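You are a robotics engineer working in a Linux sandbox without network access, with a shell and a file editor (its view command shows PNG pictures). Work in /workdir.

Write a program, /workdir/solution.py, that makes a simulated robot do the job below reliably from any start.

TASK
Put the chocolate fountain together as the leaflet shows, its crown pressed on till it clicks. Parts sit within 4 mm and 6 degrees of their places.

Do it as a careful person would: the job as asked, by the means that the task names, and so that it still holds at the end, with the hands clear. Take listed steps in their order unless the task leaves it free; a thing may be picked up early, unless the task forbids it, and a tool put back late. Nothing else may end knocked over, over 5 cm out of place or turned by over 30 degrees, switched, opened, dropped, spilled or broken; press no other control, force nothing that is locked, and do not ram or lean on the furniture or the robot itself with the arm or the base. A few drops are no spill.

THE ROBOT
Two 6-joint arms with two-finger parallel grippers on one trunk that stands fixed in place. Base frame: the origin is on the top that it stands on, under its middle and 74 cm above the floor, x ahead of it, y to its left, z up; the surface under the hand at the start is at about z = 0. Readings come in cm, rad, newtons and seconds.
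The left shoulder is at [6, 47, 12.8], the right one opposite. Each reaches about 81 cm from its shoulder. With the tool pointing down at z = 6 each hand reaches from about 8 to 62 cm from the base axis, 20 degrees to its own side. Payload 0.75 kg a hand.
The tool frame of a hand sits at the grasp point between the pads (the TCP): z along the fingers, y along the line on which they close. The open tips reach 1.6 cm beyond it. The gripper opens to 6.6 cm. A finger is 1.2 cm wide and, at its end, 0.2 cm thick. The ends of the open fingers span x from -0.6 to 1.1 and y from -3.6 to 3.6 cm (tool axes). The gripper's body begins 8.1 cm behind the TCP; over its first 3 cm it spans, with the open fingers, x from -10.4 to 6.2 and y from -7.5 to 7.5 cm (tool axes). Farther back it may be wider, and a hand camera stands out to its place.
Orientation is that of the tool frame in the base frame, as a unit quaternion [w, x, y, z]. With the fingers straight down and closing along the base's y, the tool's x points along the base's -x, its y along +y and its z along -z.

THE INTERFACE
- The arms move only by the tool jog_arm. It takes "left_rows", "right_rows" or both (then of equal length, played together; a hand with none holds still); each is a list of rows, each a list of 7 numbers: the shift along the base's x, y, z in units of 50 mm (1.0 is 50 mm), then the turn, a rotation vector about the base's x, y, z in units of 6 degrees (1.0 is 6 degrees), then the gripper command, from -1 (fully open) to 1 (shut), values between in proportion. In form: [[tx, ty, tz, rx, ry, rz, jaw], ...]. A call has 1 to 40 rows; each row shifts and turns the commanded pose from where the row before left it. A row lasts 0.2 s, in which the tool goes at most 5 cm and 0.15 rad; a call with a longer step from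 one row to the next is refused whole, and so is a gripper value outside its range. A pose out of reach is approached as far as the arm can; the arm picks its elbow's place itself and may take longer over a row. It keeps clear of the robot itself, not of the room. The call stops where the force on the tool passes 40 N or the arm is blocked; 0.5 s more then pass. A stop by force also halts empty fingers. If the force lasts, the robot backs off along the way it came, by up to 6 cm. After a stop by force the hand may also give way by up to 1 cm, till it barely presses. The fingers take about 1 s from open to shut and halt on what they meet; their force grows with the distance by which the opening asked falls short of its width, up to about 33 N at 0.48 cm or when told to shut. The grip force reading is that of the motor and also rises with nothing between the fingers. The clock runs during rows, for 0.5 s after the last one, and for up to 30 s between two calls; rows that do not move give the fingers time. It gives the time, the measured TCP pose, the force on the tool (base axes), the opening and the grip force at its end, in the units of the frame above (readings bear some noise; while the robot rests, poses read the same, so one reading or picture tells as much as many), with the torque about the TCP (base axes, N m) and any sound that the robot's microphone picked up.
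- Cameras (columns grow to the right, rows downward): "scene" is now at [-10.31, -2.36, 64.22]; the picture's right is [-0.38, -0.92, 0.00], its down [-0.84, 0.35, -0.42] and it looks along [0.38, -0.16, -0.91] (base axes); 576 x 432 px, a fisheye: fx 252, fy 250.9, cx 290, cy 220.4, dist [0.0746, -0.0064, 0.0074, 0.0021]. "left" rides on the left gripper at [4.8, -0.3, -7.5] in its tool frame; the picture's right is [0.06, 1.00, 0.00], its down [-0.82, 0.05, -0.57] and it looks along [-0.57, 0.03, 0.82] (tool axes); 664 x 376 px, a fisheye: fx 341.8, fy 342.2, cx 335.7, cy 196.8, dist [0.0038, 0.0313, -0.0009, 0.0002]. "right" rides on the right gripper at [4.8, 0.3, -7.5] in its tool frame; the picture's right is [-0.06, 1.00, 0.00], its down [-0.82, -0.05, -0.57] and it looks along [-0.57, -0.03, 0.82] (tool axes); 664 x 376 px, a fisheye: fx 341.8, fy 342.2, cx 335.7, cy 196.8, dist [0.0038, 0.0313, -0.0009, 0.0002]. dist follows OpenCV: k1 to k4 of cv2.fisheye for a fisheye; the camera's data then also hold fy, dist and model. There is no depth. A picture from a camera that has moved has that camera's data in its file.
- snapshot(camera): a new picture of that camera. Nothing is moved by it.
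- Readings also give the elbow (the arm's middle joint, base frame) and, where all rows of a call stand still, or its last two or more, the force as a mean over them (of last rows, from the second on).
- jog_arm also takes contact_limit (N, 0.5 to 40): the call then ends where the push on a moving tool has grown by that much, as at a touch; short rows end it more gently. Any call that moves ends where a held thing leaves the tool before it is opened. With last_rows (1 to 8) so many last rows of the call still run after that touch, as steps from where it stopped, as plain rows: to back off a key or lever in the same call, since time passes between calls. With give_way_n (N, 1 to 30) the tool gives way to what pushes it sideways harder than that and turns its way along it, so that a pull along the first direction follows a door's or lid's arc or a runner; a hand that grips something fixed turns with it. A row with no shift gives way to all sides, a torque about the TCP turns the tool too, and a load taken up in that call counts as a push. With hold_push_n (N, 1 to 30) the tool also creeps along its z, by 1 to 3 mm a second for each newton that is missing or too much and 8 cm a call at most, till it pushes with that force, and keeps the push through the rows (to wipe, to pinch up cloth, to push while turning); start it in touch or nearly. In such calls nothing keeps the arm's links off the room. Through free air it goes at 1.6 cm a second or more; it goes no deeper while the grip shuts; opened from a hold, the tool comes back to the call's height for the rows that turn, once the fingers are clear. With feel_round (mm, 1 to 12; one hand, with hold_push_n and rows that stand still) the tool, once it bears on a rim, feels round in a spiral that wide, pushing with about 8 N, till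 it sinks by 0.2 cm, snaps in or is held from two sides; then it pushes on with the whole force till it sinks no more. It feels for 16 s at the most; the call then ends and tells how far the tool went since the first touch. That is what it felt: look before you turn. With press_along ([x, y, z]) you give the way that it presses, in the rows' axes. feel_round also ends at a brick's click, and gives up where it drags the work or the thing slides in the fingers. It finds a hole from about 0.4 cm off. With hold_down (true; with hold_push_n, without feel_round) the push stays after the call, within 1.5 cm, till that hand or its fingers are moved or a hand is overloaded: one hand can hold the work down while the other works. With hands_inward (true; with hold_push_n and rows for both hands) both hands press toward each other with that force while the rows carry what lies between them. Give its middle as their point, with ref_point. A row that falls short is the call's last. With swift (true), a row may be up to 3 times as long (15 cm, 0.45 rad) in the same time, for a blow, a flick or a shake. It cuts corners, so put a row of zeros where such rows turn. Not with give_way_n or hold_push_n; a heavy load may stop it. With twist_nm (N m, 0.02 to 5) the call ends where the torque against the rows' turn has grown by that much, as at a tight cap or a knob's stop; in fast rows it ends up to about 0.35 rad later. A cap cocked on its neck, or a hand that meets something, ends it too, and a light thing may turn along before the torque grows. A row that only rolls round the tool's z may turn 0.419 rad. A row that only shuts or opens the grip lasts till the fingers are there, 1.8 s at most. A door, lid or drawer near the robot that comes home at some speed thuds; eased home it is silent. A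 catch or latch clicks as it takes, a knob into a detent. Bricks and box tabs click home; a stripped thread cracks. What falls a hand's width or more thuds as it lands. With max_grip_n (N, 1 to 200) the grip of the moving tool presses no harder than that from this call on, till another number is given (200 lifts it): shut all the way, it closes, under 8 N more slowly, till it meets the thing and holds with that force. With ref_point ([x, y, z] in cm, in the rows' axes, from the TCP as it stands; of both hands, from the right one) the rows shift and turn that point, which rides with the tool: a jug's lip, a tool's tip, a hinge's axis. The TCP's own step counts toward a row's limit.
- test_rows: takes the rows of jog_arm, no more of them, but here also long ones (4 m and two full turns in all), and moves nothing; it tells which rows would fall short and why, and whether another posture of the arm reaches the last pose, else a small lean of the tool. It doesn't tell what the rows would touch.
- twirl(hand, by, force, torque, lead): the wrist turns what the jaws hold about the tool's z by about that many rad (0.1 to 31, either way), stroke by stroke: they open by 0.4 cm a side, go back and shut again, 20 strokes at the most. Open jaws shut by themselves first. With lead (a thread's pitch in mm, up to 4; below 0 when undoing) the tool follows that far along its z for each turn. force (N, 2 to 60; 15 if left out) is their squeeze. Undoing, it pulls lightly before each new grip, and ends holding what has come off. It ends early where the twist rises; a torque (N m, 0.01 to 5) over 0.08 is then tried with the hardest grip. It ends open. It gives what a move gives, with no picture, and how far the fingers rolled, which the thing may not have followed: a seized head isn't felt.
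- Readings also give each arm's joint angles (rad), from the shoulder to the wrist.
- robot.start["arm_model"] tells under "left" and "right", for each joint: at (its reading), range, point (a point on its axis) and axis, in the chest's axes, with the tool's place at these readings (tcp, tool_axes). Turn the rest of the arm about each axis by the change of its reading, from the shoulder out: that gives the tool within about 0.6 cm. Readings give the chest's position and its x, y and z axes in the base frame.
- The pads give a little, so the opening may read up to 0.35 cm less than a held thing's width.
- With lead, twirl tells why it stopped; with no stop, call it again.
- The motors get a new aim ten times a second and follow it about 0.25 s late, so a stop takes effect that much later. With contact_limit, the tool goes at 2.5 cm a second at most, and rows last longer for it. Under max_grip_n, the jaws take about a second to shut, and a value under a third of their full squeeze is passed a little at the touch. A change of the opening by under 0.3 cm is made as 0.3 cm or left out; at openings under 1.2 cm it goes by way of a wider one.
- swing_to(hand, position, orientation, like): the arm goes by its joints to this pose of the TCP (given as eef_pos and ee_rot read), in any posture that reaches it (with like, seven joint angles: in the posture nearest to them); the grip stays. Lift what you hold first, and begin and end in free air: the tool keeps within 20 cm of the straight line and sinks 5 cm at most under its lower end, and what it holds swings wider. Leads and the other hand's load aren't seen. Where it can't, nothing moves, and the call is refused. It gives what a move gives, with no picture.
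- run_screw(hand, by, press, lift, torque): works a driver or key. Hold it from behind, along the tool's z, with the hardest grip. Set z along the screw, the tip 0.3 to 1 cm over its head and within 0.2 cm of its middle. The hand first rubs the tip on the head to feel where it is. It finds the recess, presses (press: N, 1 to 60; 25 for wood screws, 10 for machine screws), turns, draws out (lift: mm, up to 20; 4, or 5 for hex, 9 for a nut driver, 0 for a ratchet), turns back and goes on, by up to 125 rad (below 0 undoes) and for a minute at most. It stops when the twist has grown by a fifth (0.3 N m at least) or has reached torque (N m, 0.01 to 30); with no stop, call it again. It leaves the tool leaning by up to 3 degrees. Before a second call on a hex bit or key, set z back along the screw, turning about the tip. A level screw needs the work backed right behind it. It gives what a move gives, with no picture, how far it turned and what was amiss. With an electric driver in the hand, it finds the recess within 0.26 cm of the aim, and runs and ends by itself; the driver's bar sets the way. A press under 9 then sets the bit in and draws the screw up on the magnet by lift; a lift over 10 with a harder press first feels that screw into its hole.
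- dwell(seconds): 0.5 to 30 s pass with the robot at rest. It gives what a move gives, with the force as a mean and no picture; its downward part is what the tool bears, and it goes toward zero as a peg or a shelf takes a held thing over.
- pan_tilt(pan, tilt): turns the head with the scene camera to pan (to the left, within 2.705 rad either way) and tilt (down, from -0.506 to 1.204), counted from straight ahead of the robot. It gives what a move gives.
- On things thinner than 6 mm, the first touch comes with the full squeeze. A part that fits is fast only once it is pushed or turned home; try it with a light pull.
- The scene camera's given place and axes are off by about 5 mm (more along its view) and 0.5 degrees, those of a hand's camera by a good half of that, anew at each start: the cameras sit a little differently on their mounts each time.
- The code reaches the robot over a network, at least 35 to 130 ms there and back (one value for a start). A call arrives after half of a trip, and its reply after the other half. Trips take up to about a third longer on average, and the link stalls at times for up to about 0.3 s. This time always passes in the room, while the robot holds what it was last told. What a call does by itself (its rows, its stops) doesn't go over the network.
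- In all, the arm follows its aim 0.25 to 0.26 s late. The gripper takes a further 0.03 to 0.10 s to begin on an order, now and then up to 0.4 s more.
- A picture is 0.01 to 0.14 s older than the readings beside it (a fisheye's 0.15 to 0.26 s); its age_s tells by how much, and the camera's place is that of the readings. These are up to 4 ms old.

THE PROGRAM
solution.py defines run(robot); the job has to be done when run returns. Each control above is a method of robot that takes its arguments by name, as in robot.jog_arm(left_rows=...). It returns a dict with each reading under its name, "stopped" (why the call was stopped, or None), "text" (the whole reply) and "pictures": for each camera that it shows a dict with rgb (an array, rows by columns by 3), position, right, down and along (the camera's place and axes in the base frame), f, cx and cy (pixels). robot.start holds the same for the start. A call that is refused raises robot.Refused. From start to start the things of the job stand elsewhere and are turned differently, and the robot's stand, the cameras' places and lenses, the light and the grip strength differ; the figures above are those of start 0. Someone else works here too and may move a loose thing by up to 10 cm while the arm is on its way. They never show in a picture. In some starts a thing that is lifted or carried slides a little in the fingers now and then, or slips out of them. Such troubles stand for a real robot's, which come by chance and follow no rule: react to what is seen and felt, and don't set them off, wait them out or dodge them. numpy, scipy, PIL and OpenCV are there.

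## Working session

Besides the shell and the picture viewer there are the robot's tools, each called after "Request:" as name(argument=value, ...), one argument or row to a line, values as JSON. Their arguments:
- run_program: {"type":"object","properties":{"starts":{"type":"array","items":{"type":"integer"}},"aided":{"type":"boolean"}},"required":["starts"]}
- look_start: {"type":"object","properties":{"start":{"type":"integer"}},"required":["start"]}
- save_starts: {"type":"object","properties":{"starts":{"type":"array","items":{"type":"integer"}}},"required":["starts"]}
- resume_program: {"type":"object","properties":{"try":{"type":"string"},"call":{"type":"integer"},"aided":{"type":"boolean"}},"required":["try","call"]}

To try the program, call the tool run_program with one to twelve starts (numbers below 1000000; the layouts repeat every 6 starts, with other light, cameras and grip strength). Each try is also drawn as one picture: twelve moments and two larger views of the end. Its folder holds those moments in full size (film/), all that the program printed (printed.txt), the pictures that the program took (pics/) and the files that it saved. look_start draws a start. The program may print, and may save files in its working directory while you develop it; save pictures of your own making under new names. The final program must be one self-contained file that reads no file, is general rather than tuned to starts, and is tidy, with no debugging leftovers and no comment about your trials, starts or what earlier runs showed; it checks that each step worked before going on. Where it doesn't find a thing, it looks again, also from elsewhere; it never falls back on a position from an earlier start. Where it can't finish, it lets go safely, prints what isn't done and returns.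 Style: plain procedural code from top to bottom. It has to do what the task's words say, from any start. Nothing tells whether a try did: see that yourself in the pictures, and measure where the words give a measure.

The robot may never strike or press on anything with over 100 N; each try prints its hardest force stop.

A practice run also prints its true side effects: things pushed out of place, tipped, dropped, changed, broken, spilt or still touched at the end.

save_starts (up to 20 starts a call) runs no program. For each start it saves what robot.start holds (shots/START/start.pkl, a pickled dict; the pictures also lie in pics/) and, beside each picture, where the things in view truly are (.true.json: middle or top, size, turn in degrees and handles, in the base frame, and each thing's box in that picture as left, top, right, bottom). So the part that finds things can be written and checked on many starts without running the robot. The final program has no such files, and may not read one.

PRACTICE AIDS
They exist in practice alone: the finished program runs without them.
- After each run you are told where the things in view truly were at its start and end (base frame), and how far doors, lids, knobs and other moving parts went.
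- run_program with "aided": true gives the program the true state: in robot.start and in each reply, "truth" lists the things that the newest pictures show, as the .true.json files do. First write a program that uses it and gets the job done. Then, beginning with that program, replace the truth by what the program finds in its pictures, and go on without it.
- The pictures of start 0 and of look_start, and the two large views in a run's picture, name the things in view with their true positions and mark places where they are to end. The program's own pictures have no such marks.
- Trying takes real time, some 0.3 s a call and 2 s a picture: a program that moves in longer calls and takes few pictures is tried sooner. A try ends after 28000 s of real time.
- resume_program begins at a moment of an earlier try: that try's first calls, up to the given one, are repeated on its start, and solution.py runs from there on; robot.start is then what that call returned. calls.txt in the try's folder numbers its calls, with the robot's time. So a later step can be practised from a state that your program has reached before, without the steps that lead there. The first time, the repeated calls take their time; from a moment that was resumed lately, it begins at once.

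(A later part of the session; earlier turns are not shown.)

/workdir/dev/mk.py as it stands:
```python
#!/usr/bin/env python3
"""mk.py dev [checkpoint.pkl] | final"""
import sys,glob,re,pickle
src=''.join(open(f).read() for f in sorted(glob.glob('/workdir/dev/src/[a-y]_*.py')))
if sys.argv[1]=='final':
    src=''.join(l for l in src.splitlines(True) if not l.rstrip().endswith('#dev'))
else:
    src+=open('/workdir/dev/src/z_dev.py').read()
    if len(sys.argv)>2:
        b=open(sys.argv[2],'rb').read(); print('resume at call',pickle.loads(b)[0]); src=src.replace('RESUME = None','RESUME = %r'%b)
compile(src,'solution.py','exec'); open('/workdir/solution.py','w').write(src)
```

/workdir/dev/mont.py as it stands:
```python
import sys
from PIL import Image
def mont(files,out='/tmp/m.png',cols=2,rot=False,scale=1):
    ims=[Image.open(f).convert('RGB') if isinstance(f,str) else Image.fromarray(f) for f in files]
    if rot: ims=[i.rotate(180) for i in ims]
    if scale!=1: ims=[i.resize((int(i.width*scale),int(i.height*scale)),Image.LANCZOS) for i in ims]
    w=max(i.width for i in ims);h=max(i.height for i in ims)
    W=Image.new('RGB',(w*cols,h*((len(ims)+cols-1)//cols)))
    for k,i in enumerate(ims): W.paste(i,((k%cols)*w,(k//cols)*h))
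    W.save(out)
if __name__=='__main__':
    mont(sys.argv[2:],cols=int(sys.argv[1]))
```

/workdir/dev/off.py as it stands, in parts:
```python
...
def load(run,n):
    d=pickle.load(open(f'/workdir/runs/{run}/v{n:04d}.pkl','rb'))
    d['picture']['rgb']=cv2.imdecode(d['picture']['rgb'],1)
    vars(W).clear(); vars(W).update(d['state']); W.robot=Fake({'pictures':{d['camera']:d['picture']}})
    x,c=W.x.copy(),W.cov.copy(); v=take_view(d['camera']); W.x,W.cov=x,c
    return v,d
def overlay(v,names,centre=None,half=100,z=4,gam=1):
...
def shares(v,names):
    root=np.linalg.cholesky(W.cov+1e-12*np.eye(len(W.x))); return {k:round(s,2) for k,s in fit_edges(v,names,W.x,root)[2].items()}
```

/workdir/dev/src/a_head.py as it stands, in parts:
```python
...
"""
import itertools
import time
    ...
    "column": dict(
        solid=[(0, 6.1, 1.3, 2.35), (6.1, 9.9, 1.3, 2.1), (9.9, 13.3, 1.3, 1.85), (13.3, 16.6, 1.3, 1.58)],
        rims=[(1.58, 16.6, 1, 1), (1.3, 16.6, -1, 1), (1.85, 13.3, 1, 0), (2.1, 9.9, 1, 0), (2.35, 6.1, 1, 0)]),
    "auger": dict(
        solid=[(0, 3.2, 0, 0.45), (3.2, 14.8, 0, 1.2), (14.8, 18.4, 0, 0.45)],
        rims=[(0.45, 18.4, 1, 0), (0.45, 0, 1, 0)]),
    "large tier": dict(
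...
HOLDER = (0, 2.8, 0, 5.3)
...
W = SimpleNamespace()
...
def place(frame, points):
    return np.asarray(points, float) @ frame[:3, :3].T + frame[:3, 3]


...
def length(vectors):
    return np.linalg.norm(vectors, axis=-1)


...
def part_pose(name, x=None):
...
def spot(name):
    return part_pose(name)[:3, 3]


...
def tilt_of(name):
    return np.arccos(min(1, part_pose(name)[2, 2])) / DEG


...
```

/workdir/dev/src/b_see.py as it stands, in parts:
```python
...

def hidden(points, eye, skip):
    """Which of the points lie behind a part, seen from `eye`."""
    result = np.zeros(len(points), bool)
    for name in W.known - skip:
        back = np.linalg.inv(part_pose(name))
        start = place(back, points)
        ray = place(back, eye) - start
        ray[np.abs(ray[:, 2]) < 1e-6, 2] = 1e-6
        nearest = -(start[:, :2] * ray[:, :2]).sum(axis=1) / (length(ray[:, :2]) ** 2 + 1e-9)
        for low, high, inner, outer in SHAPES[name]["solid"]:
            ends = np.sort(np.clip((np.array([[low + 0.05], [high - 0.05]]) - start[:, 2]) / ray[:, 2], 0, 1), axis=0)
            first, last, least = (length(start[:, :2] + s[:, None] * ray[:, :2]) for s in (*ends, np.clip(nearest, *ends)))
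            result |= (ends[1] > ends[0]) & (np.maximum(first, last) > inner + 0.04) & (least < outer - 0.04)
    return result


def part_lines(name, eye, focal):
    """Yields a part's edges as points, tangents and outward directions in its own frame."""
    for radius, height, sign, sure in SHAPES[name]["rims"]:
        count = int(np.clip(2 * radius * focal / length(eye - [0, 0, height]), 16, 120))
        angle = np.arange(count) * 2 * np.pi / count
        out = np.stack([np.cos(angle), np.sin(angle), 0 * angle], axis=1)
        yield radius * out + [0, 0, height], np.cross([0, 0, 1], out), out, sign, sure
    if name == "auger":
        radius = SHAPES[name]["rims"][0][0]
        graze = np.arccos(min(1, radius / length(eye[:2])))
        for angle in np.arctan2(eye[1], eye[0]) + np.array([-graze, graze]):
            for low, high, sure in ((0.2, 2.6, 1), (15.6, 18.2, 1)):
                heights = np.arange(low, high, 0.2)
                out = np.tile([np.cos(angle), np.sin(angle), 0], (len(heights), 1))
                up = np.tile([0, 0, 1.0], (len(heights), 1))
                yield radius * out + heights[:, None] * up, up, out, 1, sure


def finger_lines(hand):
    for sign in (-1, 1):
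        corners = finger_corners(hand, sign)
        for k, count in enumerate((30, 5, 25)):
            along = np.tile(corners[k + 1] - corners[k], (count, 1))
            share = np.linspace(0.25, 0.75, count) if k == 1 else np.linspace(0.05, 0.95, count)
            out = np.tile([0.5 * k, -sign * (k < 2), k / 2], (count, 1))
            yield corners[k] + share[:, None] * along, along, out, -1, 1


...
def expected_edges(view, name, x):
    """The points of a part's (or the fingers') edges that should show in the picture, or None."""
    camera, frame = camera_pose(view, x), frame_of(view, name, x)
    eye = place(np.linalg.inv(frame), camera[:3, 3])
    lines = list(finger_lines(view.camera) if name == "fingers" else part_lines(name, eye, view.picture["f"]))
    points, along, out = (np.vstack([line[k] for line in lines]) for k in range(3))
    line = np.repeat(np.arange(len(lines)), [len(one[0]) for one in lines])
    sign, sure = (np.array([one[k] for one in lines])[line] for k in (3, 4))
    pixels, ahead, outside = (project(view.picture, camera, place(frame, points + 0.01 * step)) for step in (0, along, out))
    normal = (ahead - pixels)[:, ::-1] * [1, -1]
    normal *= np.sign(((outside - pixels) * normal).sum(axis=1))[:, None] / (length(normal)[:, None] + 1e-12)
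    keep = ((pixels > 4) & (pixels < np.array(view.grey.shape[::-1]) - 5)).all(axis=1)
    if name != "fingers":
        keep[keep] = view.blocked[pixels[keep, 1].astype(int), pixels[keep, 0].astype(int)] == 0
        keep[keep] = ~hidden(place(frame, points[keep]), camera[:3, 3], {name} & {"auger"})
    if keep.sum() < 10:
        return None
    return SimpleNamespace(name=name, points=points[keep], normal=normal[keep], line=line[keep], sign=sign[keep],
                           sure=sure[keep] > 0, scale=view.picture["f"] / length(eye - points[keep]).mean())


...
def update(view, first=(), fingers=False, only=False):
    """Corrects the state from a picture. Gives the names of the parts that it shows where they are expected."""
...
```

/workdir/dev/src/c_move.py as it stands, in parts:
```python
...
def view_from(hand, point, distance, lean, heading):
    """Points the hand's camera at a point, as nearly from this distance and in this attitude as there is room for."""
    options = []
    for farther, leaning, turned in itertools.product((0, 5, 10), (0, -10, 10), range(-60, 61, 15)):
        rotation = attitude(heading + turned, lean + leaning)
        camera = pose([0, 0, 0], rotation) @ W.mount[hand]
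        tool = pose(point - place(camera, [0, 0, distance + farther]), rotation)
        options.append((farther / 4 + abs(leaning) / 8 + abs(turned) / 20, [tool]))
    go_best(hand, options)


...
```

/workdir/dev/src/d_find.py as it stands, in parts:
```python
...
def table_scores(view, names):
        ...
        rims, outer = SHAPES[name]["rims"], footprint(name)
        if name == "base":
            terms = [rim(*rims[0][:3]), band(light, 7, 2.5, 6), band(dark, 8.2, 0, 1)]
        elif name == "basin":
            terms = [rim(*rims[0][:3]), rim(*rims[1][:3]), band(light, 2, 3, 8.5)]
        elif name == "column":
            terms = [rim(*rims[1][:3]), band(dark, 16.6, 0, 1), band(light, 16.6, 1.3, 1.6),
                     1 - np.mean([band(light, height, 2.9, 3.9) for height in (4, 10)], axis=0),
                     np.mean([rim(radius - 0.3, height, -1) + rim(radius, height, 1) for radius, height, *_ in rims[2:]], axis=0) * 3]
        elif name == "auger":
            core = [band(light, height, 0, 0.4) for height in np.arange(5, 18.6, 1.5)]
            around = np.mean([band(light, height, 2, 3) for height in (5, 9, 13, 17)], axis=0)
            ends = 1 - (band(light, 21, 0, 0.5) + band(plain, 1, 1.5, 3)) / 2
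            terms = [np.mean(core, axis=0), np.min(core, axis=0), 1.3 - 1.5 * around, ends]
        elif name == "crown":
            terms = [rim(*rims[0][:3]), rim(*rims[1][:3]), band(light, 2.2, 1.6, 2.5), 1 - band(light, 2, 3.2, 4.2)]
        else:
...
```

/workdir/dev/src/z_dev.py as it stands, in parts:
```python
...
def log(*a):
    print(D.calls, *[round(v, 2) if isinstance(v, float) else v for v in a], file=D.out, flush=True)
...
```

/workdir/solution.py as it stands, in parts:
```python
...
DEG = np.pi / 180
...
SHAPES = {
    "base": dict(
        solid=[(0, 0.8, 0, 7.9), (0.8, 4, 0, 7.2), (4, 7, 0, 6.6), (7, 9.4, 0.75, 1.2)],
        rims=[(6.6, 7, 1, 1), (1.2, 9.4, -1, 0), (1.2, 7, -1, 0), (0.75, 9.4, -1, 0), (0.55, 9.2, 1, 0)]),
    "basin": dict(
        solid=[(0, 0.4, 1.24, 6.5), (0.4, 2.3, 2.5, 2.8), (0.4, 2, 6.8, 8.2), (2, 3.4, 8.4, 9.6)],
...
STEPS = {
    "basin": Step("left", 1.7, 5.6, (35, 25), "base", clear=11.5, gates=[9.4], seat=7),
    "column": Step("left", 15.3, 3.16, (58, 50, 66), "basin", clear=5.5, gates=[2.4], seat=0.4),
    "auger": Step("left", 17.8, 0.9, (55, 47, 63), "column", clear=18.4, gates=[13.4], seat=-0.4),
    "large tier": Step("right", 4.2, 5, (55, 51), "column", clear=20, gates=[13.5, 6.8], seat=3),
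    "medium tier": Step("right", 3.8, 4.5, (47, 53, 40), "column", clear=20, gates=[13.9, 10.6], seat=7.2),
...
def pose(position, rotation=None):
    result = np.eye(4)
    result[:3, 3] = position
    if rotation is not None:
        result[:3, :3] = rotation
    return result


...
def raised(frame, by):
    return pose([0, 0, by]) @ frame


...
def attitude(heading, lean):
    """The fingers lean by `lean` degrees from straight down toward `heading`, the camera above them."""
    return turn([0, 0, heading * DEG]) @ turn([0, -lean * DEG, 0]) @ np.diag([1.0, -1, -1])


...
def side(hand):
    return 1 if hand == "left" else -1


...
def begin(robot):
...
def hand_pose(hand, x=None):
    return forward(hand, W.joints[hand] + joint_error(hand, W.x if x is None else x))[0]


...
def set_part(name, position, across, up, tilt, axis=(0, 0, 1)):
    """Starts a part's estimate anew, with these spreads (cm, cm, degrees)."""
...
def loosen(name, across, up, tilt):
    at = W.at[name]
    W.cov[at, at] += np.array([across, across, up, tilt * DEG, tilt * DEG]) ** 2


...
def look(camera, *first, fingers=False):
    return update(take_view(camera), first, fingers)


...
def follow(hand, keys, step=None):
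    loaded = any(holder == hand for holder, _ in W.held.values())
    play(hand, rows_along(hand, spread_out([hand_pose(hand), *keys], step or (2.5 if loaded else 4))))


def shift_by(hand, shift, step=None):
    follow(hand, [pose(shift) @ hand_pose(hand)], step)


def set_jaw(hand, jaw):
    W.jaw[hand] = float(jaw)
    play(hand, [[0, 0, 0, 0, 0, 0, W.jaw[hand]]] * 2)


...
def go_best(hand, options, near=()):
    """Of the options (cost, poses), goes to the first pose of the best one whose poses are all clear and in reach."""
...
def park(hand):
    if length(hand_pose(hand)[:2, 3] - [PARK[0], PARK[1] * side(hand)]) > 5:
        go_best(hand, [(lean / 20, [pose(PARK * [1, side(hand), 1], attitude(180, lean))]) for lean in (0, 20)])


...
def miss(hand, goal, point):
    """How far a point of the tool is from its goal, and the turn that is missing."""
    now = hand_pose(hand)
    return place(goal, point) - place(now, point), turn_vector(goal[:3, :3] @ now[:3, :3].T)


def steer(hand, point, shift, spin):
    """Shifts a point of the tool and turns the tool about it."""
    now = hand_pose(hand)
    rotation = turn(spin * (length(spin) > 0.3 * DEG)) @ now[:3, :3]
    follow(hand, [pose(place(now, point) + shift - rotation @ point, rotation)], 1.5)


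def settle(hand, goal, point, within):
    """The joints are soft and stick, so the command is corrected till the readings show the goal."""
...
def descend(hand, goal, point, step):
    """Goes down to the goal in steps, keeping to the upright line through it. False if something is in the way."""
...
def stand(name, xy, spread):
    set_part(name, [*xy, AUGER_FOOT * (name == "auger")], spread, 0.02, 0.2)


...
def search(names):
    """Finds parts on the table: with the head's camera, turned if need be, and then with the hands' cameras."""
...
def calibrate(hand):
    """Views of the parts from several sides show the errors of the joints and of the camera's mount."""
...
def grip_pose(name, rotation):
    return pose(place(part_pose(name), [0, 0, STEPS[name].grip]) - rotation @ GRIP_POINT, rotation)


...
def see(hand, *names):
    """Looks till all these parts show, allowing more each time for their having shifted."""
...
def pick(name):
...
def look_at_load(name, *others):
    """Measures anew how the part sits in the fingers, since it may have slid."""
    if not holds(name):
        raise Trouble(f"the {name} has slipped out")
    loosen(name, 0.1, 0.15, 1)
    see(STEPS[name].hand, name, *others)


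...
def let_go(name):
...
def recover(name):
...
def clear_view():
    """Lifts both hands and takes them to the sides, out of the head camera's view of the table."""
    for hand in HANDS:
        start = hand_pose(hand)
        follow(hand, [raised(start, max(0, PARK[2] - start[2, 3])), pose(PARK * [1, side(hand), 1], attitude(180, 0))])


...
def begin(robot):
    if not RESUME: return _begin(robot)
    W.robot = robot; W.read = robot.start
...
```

View /tmp/m.png

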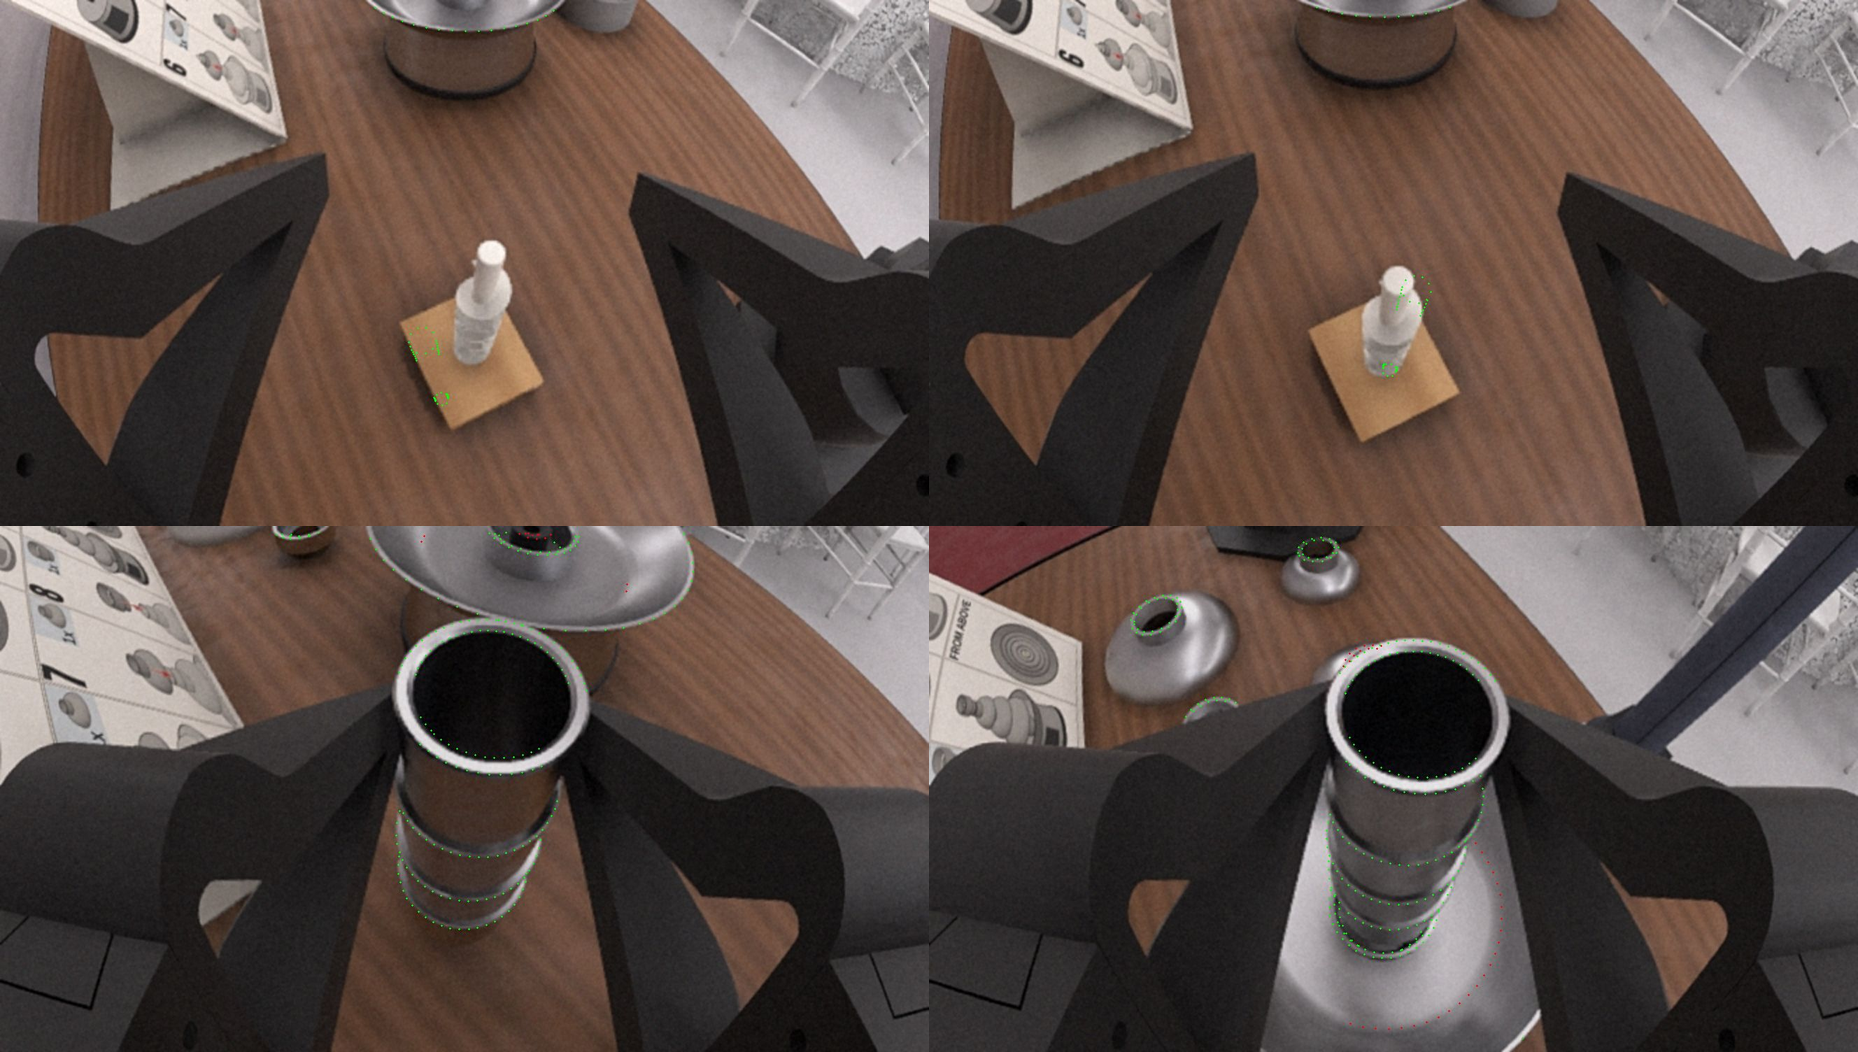

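```bash
cd /workdir/dev; python3 - <<'EOF'
b=open('src/b_see.py').read()
i=b.index('    if name == "auger":\n        radius'); j=b.index('def finger_lines')
b=b[:i]+'''    if name == "auger":
        # Its outline: the plain ends and, seen from high above, the flights as one cylinder.
        steep = length(eye[:2]) < 0.45 * (eye[2] - 9)
        for radius, low, high in [(0.45, 15.6, 18.3), (1.17, 4, 14) if steep else (0.45, 0.2, 2.6)]:
            if length(eye[:2]) > 1.2 * radius:
                for angle in np.arctan2(eye[1], eye[0]) + np.arccos(radius / length(eye[:2])) * np.array([-1, 1]):
                    heights = np.linspace(low, high, 14)[:, None]
                    out, up = np.tile([np.cos(angle), np.sin(angle), 0], (14, 1)), np.tile([0, 0, 1.0], (14, 1))
                    yield radius * out + heights * up, up, out, 1, 1


'''+b[j:]
b=b.replace('''def hidden(points, eye, skip):''','''def hidden(points, eye):''').replace("for name in W.known - skip:","for name in W.known:")
b=b.replace('''        keep[keep] = ~hidden(place(frame, points[keep]), camera[:3, 3], {name} & {"auger"})
''','''        keep[keep] = ~hidden(place(frame, points[keep]), camera[:3, 3])
        keep &= (name != "auger") | (place(frame, points)[:, 2] > HOLDER[1] + 0.5)
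''')
open('src/b_see.py','w').write(b)
a=open('src/a_head.py').read()
a=a.replace("rims=[(0.45, 18.4, 1, 0), (0.45, 0, 1, 0)])","rims=[(0.45, 18.4, 1, 1), (0.45, 0, 1, 1)])")
open('src/a_head.py','w').write(a)
EOF
cat > t5.py <<'EOF'
exec(open('off.py').read())
ims=[]
for n in (180,195,222):
    v,d=load('011_start0',n); print(update(v,d['first']),shares(v,['auger']), spot('auger')-[32.6,29.9,0.6],spot('base')-[18.3,1.1,0])
    ims.append(overlay(v,['auger'],spot('auger')+[0,0,13],60,4.5,1))
for n in (136,159,177):
    v,d=load('011_start0',n); print(update(v,d['first']),shares(v,['column']), tilt_of('column'))
    ims.append(overlay(v,['column'],place(part_pose('column'),[0,0,15.6]),90 if n<170 else 60,3 if n<170 else 4.5,.7))
mont(ims,cols=3)
EOF
python3 t5.py
```

```text
['basin'] {'auger': np.float64(0.13)} [1.27 1.53 0.  ] [-0.48  0.11  0.01]
['auger', 'basin'] {'auger': np.float64(0.58)} [-0.73 -0.04  0.01] [-0.45  0.13  0.01]
['auger', 'basin'] {'auger': np.float64(0.72)} [-0.78 -0.07  0.  ] [-0.47  0.13  0.01]
['column', 'basin'] {'column': np.float64(0.84)} 0.2975979305925847
['column', 'basin', 'large tier', 'small tier', 'crown'] {'column': np.float64(0.9)} 0.3512351428338317
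['column', 'basin', 'large tier', 'medium tier', 'small tier'] {'column': np.float64(0.85)} 0.8668121187433326
```

View /tmp/m.png

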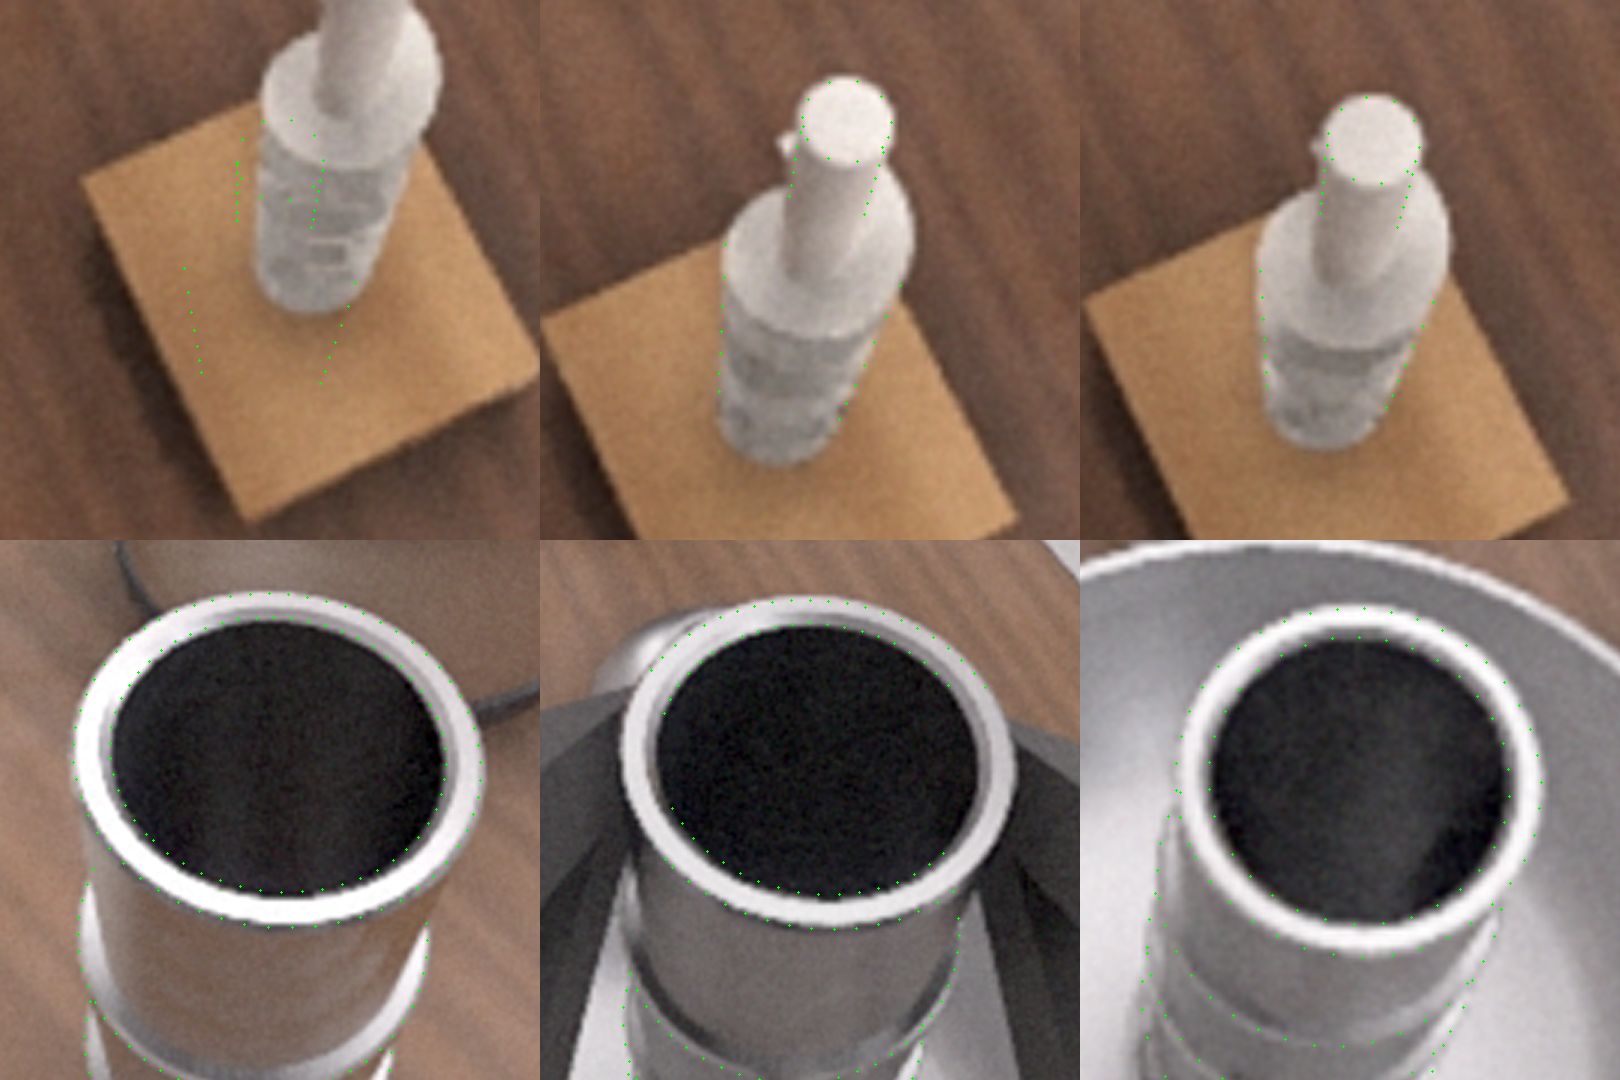

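```bash
cd /workdir/dev; sed -i 's/rims=\[(1.58, 16.6, 1, 1), (1.3, 16.6, -1, 1), /rims=[(1.57, 16.6, 1, 1), (1.28, 16.5, -1, 1), (1.37, 16.6, -1, 0), /; s/(13.3, 16.6, 1.3, 1.58)\]/(13.3, 16.5, 1.28, 1.58), (16.5, 16.65, 1.33, 1.55)]/' src/a_head.py; sed -i 's/in rims\[2:\]\], axis=0) \* 3/in rims[3:]], axis=0) * 3/' src/d_find.py
cat > lg.sh <<'EOF'
#!/bin/bash
# lg.sh run [from to] : log without descents (with them between from and to)
cd /workdir/runs/$1; grep -v '^ ' log.txt | awk -v a=${2:-0} -v b=${3:-0} '!/ down /  || ($1>=a && $1<=b)' | sed -e "s/'//g; s/array//g; s/  */ /g; s/\[ /[/g" | cut -c1-170
EOF
chmod +x lg.sh; ./mk.py dev ../runs/011_start0/check_auger.pkl; head -3 ../runs/011_start0/calls.txt; sed -n 176,179p ../runs/011_start0/calls.txt
```

```text
resume at call 177
1 1.6 s jog_arm
2 3.8 s jog_arm
3 5.2 s pan_tilt
176 202.2 s jog_arm
177 202.5 s snapshot
178 203.8 s test_rows
179 206.4 s jog_arm
```

Request:
resume_program(
  try="011_start0",
  call=177,
  aided=true,
)

```text
start 0: the program ran to its end; ended at 265 s after 60 calls; force stops 0; side effects: ft auger is still touched; picture: runs/012_start0/film.png
truly, at the start (base frame, cm): fountain base middle [18.3, 1.1, 4.7], turned -94.0 degrees; fountain basin middle [4.6, 24.9, 1.7], turned -102.0 degrees; fountain column middle [35.3, 12.1, 8.3], turned -75.0 degrees; auger middle [32.6, 29.9, 9.8], turned -91.0 degrees; large tier middle [24.4, -31.0, 2.3], turned -91.0 degrees; medium tier middle [10.0, -16.1, 2.1], turned -85.0 degrees; small tier middle [7.8, -32.5, 1.9], turned -119.0 degrees; fountain crown middle [23.1, -18.0, 1.4], turned -88.0 degrees; leaflet middle [45.3, -17.4, 13.3], turned -96.0 degrees; auger holder middle [32.6, 29.9, 1.4], turned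 -92.0 degrees
truly, at the end (base frame, cm): fountain base middle [18.3, 1.1, 4.7], turned -94.0 degrees; fountain basin middle [4.3, 25.7, 1.7], turned -102.0 degrees; fountain column middle [18.3, 1.2, 15.3], turned -60.0 degrees; auger middle [18.4, 1.1, 35.1], turned -76.0 degrees; large tier middle [24.4, -31.0, 2.3], turned -91.0 degrees; medium tier middle [10.0, -16.1, 2.1], turned -85.0 degrees; small tier middle [7.8, -32.5, 1.9], turned -119.0 degrees; fountain crown middle [23.1, -18.0, 1.4], turned -88.0 degrees; leaflet middle [45.3, -17.4, 13.3], turned -96.0 degrees
auger: the auger is not where it should be
auger: the auger is not where it should be
auger: the auger is not where it should be
Traceback (most recent call last):
  File "solution.py", line 1124, in run
    try: _run(Proxy(robot))
         ~~~~^^^^^^^^^^^^^^
  File "solution.py", line 1063, in run
    fit(name)
    ~~~^^^^^^
  File "solution.py", line 1040, in fit
    raise Trouble(f"the {name} could not be fitted")
<run_path>.Trouble: the auger could not be fitted
```

```bash
cd /workdir/dev; cat > x1.py <<'EOF'

def _run(robot):
    global GRIP_POINT
    begin(robot); clear_view(); search(list(SHAPES)); calibrate('left')
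    name='basin'; hand='left'
    for gz,lean in ((0.6,35),(-0.2,35),(0.6,35),(0.0,20),(0.6,35),(-0.2,35)):
        GRIP_POINT=np.array([0.25,0,gz])
        low=(1.48-gz)*np.cos(lean*DEG)+0.38*np.sin(lean*DEG)
        STEPS[name]=STEPS[name]._replace(leans=(lean,),grip=0.4+0.2+low)
        log('#### grip',gz,lean,STEPS[name].grip)
        try:
            pick(name)
            for k in range(3):
                rel=np.linalg.inv(hand_pose(hand))@part_pose(name); log('  in hand',place(rel,[0,0,2]),rel[:3,2],W.read['left_opening'],W.read['left_contact_force'])
                follow(hand,[pose([6,-4,0])@hand_pose(hand),hand_pose(hand)]); look_at_load(name)
            descend(hand,pose([0,0,-spot(name)[2]])@hand_pose(hand),GRIP_POINT,1.2); let_go(name); see(hand,name)
        except Trouble as t:
            log('TROUBLE',t); W.held.pop(name,None); recover(name)
EOF
./mk.py dev; cat x1.py >> ../solution.py
```

```text
(no output)
```

Request:
run_program(
  starts=[0,1],
  aided=true,
)

```text
start 0: the program ran to its end; ended at 199 s after 175 calls; force stops 2, the hardest at 44 N; side effects: none; picture: runs/013_start0/film.png
truly, at the start (base frame, cm): fountain base middle [18.3, 1.1, 4.7], turned -94.0 degrees; fountain basin middle [4.6, 24.9, 1.7], turned -102.0 degrees; fountain column middle [35.3, 12.1, 8.3], turned -75.0 degrees; auger middle [32.6, 29.9, 9.8], turned -91.0 degrees; large tier middle [24.4, -31.0, 2.3], turned -91.0 degrees; medium tier middle [10.0, -16.1, 2.1], turned -85.0 degrees; small tier middle [7.8, -32.5, 1.9], turned -119.0 degrees; fountain crown middle [23.1, -18.0, 1.4], turned -88.0 degrees; leaflet middle [45.3, -17.4, 13.3], turned -96.0 degrees; auger holder middle [32.6, 29.9, 1.4], turned -92.0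 degrees
truly, at the end (base frame, cm): fountain base middle [18.3, 1.1, 4.7], turned -94.0 degrees; fountain basin middle [5.4, 25.7, 1.7], turned -100.0 degrees; fountain column middle [35.3, 12.1, 8.3], turned -75.0 degrees; auger middle [32.6, 29.9, 9.8], turned -91.0 degrees; large tier middle [24.4, -31.0, 2.3], turned -91.0 degrees; medium tier middle [10.0, -16.1, 2.1], turned -85.0 degrees; small tier middle [7.8, -32.5, 1.9], turned -119.0 degrees; fountain crown middle [23.1, -18.0, 1.4], turned -88.0 degrees; auger holder middle [32.6, 29.9, 1.4], turned -92.0 degrees; taper candle middle [19.9, -84.0, 7.0], turned -90.0 degrees

start 1: the program ran to its end; ended at 181 s after 171 calls; force stops 6, the hardest at 44 N; side effects: none; picture: runs/013_start1/film.png
truly, at the start (base frame, cm): fountain base middle [16.6, 3.5, 4.7], turned -78.0 degrees; fountain basin middle [6.6, 25.0, 1.7], turned -89.0 degrees; fountain column middle [30.8, 14.2, 8.3], turned -115.0 degrees; auger middle [32.2, 25.7, 9.8], turned -73.0 degrees; large tier middle [20.6, -33.8, 2.3], turned -75.0 degrees; medium tier middle [0.4, -18.4, 2.1], turned -94.0 degrees; small tier middle [1.9, -31.4, 1.9], turned -95.0 degrees; fountain crown middle [17.1, -17.0, 1.4], turned -57.0 degrees; leaflet middle [50.5, -18.6, 13.3], turned -105.0 degrees; auger holder middle [32.2, 25.7, 1.4], turned -73.0 degrees
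truly, at the end (base frame, cm): fountain base middle [16.6, 3.5, 4.7], turned -78.0 degrees; fountain basin middle [6.5, 24.8, 1.7], turned -88.0 degrees; fountain column middle [30.8, 14.2, 8.3], turned -115.0 degrees; auger middle [32.2, 25.7, 9.8], turned -73.0 degrees; large tier middle [20.6, -33.8, 2.3], turned -75.0 degrees; medium tier middle [0.4, -18.4, 2.1], turned -94.0 degrees; small tier middle [1.9, -31.4, 1.9], turned -95.0 degrees; fountain crown middle [17.1, -17.0, 1.4], turned -57.0 degrees; auger holder middle [32.2, 25.7, 1.4], turned -73.0 degrees; taper candle middle [19.9, -84.0, 7.0], turned -90.0 degrees; taper candle middle [14.1, -84.0, 7.0], turned -90.0 degrees
```

```bash
cd /workdir/dev; for s in 0 1; do ./lg.sh 013_start$s | grep -E '####|in hand|TROUBLE|gripped|!!' | cut -c1-130; echo; done
```

```text
19 #### grip 0.6 35 1.54
40 !! jog_arm stopped in row 2 (left hand): the force on the tool passed its limit at 42 N (the readings are from after the stop);
40 TROUBLE the left arm was stopped: stopped in row 2 (left hand): the force on the tool passed its limit at 42 N (the readings ar
46 #### grip -0.2 35 2.19
64 !! jog_arm stopped in row 2 (left hand): the force on the tool passed its limit at 44 N (the readings are from after the stop);
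64 TROUBLE the left arm was stopped: stopped in row 2 (left hand): the force on the tool passed its limit at 44 N (the readings ar
70 #### grip 0.6 35 1.54
89 gripped 5.47 33.2 (([0.06, 0.11, -0.11]), ([0.01, -0.01, 0. ]))
91 in hand [0.26 0.01 0.21] [0.58 0. -0.82] 5.42 [0.3, -0.7, -6.3]
93 in hand [0.26 0.01 0.21] [0.58 0. -0.82] 5.42 [0.8, -2.7, -4.7]
95 in hand [0.26 0.01 0.21] [0.58 0. -0.82] 5.42 [1.7, -3.1, -4.2]
105 #### grip 0.0 20 2.12
105 TROUBLE the left hand finds no clear way
111 #### grip 0.6 35 1.54
125 gripped 5.44 32.5 (([0.01, 0.04, -0.08]), ([0.01, -0.01, -0. ]))
127 in hand [0.46 0. 0.29] [0.58 -0. -0.81] 5.44 [-0.4, 0.0, -6.0]
129 in hand [0.46 0. 0.29] [0.58 -0. -0.81] 5.44 [2.8, -3.0, -3.7]
131 in hand [0.46 0. 0.29] [0.58 -0. -0.81] 5.44 [3.3, -2.2, -4.5]
142 #### grip -0.2 35 2.19
160 gripped 5.42 33.2 (([0.07, 0.09, -0.09]), ([0. , -0.01, -0. ]))
162 in hand [-0. -0.01 -0.04] [0.57 -0. -0.82] 5.42 [0.0, -0.7, -5.0]
164 in hand [-0. -0.01 -0.03] [0.57 -0. -0.82] 5.42 [2.3, -3.3, -4.2]
166 in hand [-0. -0.01 -0.04] [0.57 -0. -0.82] 5.42 [2.8, -1.4, -3.5]

19 #### grip 0.6 35 1.54
39 !! jog_arm stopped in row 2 (left hand): the force on the tool passed its limit at 41 N (the readings are from after the stop);
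39 TROUBLE the left arm was stopped: stopped in row 2 (left hand): the force on the tool passed its limit at 41 N (the readings ar
45 #### grip -0.2 35 2.19
63 !! jog_arm stopped in row 2 (left hand): the force on the tool passed its limit at 44 N (the readings are from after the stop);
63 TROUBLE the left arm was stopped: stopped in row 2 (left hand): the force on the tool passed its limit at 44 N (the readings ar
69 #### grip 0.6 35 1.54
89 !! jog_arm stopped in row 2 (left hand): the force on the tool passed its limit at 42 N (the readings are from after the stop);
89 TROUBLE the left arm was stopped: stopped in row 2 (left hand): the force on the tool passed its limit at 42 N (the readings ar
95 #### grip 0.0 20 2.12
113 !! jog_arm stopped in row 2 (left hand): the force on the tool passed its limit at 43 N (the readings are from after the stop)
113 TROUBLE the left arm was stopped: stopped in row 2 (left hand): the force on the tool passed its limit at 43 N (the readings a
119 #### grip 0.6 35 1.54
138 !! jog_arm stopped in row 2 (left hand): the force on the tool passed its limit at 43 N (the readings are from after the stop)
138 TROUBLE the left arm was stopped: stopped in row 2 (left hand): the force on the tool passed its limit at 43 N (the readings a
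144 #### grip -0.2 35 2.19
165 !! jog_arm stopped in row 2 (left hand): the force on the tool passed its limit at 43 N (the readings are from after the stop)
165 TROUBLE the left arm was stopped: stopped in row 2 (left hand): the force on the tool passed its limit at 43 N (the readings a
```

```bash
cd /workdir/dev; cat > x2.py <<'EOF'

def probe(hand,goal,tag,base):
    ok=True; owed=0
    for k in range(30):
        shift,spin=miss(hand,goal,GRIP_POINT); z0=place(hand_pose(hand),GRIP_POINT)[2]
        steer(hand,GRIP_POINT,[*(0.7*shift[:2]),-0.25],0.6*spin); z=place(hand_pose(hand),GRIP_POINT)[2]
        owed=max(0,0.85*owed+0.25-(z0-z))
        if owed>0.7: break
    log('PROBE',tag,'grip z %.2f'%(z-base),'steps',k,W.read[hand+'_contact_force'],W.read[hand+'_opening']); shift_by(hand,[0,0,owed+0.8])
def _run(robot):
    begin(robot); clear_view(); search(list(SHAPES))
    for hand,names in (('right',['large tier','medium tier','small tier','crown']),('left',['basin'])):
        calibrate(hand)
        for name in names:
            step=STEPS[name]; top=SHAPES[name]['solid'][-1][1] if name!='basin' else 2.4
            STEPS[name]=step._replace(grip=top+0.6)
            try:
                options=[(0.7*rank+abs(h-180-30*side(hand))/90,[raised(t,7),t]) for rank,lean in enumerate(step.leans) for h in range(0,360,8) for t in [grip_pose(name,attitude(h,lean))]]
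                R=go_best(hand,options,near=[name])[1][:3,:3]; loosen(name,.3,0,0); see(hand,name)
                shift_by(hand,[0,0,-5]); settle(hand,raised(grip_pose(name,R),1.5),GRIP_POINT,.1); see(hand,name)
                descend(hand,grip_pose(name,R),GRIP_POINT,.5)
                probe(hand,grip_pose(name,R),name+' open, top %.1f'%top,0); see(hand,name)
                if name not in('crown','basin'):
                    set_jaw(hand,1-2*(step.width+0.4)/6.6); probe(hand,grip_pose(name,R),name+' narrow',0)
                STEPS[name]=step._replace(grip=top-0.05 if name not in('crown','basin') else 2.1)
                descend(hand,grip_pose(name,R),GRIP_POINT,.3); settle(hand,grip_pose(name,R),GRIP_POINT,.1); set_jaw(hand,1)
                log('gripped',W.read[hand+'_opening'])
                W.held[name]=hand,np.linalg.inv(hand_pose(hand))@part_pose(name); set_part(name,[0,0,0],.15,.1,1); look(hand,name)
                shift_by(hand,[0,0,4],.8); look_at_load(name); log('  in hand',W.x[W.at[name]],W.read[hand+'_contact_force'])
                descend(hand,pose([0,0,-spot(name)[2]])@hand_pose(hand),GRIP_POINT,1.2); let_go(name); stand(name,spot(name)[:2],.2)
            except Trouble as t:
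                log('TROUBLE',t); W.held.pop(name,None); recover(name)
        if hand=='right':
            for lean in (35,52):
                t=pose([12,-6 ,2.5],attitude(120,lean)); t=pose([31,-8,2.5],attitude(60,lean))
                try:
                    opts=[(0,[raised(t,5),t]) for x in range(4,36,3) for y in (-8,-24,-40) for h in range(0,360,30) for t in [pose([x,y,2.8],attitude(h,lean))]]
                    t=go_best(hand,opts)[1]; shift_by(hand,[0,0,-4]); settle(hand,t,GRIP_POINT,.2); probe(hand,t,'table lean %d'%lean,0); shift_by(hand,[0,0,5])
                except Trouble as t: log('TROUBLE',t)
        park(hand)
EOF
./mk.py dev; cat x2.py >> ../solution.py
```

```text
(no output)
```

Request:
run_program(
  starts=[1],
  aided=true,
)

```text
start 1: the program ran to its end; ended at 15 s after 10 calls; force stops 0; side effects: none; picture: runs/014_start1/film.png
truly, at the start (base frame, cm): fountain base middle [16.6, 3.5, 4.7], turned -78.0 degrees; fountain basin middle [6.6, 25.0, 1.7], turned -89.0 degrees; fountain column middle [30.8, 14.2, 8.3], turned -115.0 degrees; auger middle [32.2, 25.7, 9.8], turned -73.0 degrees; large tier middle [20.6, -33.8, 2.3], turned -75.0 degrees; medium tier middle [0.4, -18.4, 2.1], turned -94.0 degrees; small tier middle [1.9, -31.4, 1.9], turned -95.0 degrees; fountain crown middle [17.1, -17.0, 1.4], turned -57.0 degrees; leaflet middle [50.5, -18.6, 13.3], turned -105.0 degrees; auger holder middle [32.2, 25.7, 1.4], turned -73.0 degrees
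truly, at the end (base frame, cm): fountain base middle [16.6, 3.5, 4.7], turned -78.0 degrees; fountain basin middle [6.6, 25.0, 1.7], turned -89.0 degrees; fountain column middle [30.8, 14.2, 8.3], turned -115.0 degrees; auger middle [32.2, 25.7, 9.8], turned -73.0 degrees; large tier middle [20.6, -33.8, 2.3], turned -75.0 degrees; medium tier middle [0.4, -18.4, 2.1], turned -94.0 degrees; small tier middle [1.9, -31.4, 1.9], turned -95.0 degrees; fountain crown middle [17.1, -17.0, 1.4], turned -57.0 degrees; auger holder middle [32.2, 25.7, 1.4], turned -73.0 degrees; leaflet middle [50.5, -18.6, 13.3], turned -105.0 degrees
_run(Proxy(robot))
         ~~~~^^^^^^^^^^^^^^
  File "solution.py", line 1140, in _run
    calibrate(hand)
    ~~~~~~~~~^^^^^^
  File "solution.py", line 849, in calibrate
    view_from(hand, spot(name) + [0, 0, 4], distance, lean, 180 + turned * side(hand))
    ~~~~~~~~~^^^^^^^^^^^^^^^^^^^^^^^^^^^^^^^^^^^^^^^^^^^^^^^^^^^^^^^^^^^^^^^^^^^^^^^^^
  File "solution.py", line 651, in view_from
    go_best(hand, options)
    ~~~~~~~^^^^^^^^^^^^^^^
  File "solution.py", line 635, in go_best
    raise Trouble(f"the {hand} hand finds no clear way")
<run_path>.Trouble: the right hand finds no clear way
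```

```bash
cd /workdir/dev; ./lg.sh 014_start1 | grep -vE 'found|look scene|settle left' | tail -n +12
```

```text
(no output)
```

```bash
cd /workdir/dev; python3 - <<'EOF'
c=open('src/c_move.py').read()
c=c.replace("(0, 5, 10), (0, -10, 10), range(-60, 61, 15)","(0, 5, 10), (0, -10, 10, 20), range(-60, 61, 15)")
open('src/c_move.py','w').write(c)
d=open('src/d_find.py').read()
d=d.replace('''        view_from(hand, spot(name) + [0, 0, 4], distance, lean, 180 + turned * side(hand))
        good += len(look(hand, name, fingers=good < 2)) > 1
''','''        with contextlib.suppress(Trouble):
            view_from(hand, spot(name) + [0, 0, 4], distance, lean, 180 + turned * side(hand))
            good += len(look(hand, name, fingers=good < 2)) > 1
''')
open('src/d_find.py','w').write(d)
a=open('src/a_head.py').read()
a=a.replace("import itertools","import contextlib\nimport itertools")
open('src/a_head.py','w').write(a)
EOF
./mk.py dev; cat x2.py >> ../solution.py
```

```text
(no output)
```

Request:
run_program(
  starts=[1],
  aided=true,
)

```text
start 1: the program ran to its end; ended at 305 s after 295 calls; force stops 0; side effects: none; picture: runs/015_start1/film.png
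truly, at the start (base frame, cm): fountain base middle [16.6, 3.5, 4.7], turned -78.0 degrees; fountain basin middle [6.6, 25.0, 1.7], turned -89.0 degrees; fountain column middle [30.8, 14.2, 8.3], turned -115.0 degrees; auger middle [32.2, 25.7, 9.8], turned -73.0 degrees; large tier middle [20.6, -33.8, 2.3], turned -75.0 degrees; medium tier middle [0.4, -18.4, 2.1], turned -94.0 degrees; small tier middle [1.9, -31.4, 1.9], turned -95.0 degrees; fountain crown middle [17.1, -17.0, 1.4], turned -57.0 degrees; leaflet middle [50.5, -18.6, 13.3], turned -105.0 degrees; auger holder middle [32.2, 25.7, 1.4], turned -73.0 degrees
truly, at the end (base frame, cm): fountain base middle [16.6, 3.5, 4.7], turned -78.0 degrees; fountain basin middle [6.3, 25.4, 1.7], turned -92.0 degrees; fountain column middle [30.8, 14.2, 8.3], turned -115.0 degrees; auger middle [32.2, 25.7, 9.8], turned -73.0 degrees; large tier middle [20.3, -33.6, 2.3], turned -75.0 degrees; medium tier middle [0.0, -18.9, 2.1], turned -94.0 degrees; small tier middle [1.9, -32.0, 1.9], turned -96.0 degrees; fountain crown middle [17.2, -16.9, 1.4], turned -57.0 degrees; auger holder middle [32.2, 25.7, 1.4], turned -73.0 degrees; taper candle middle [19.9, -84.0, 7.0], turned -90.0 degrees
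```

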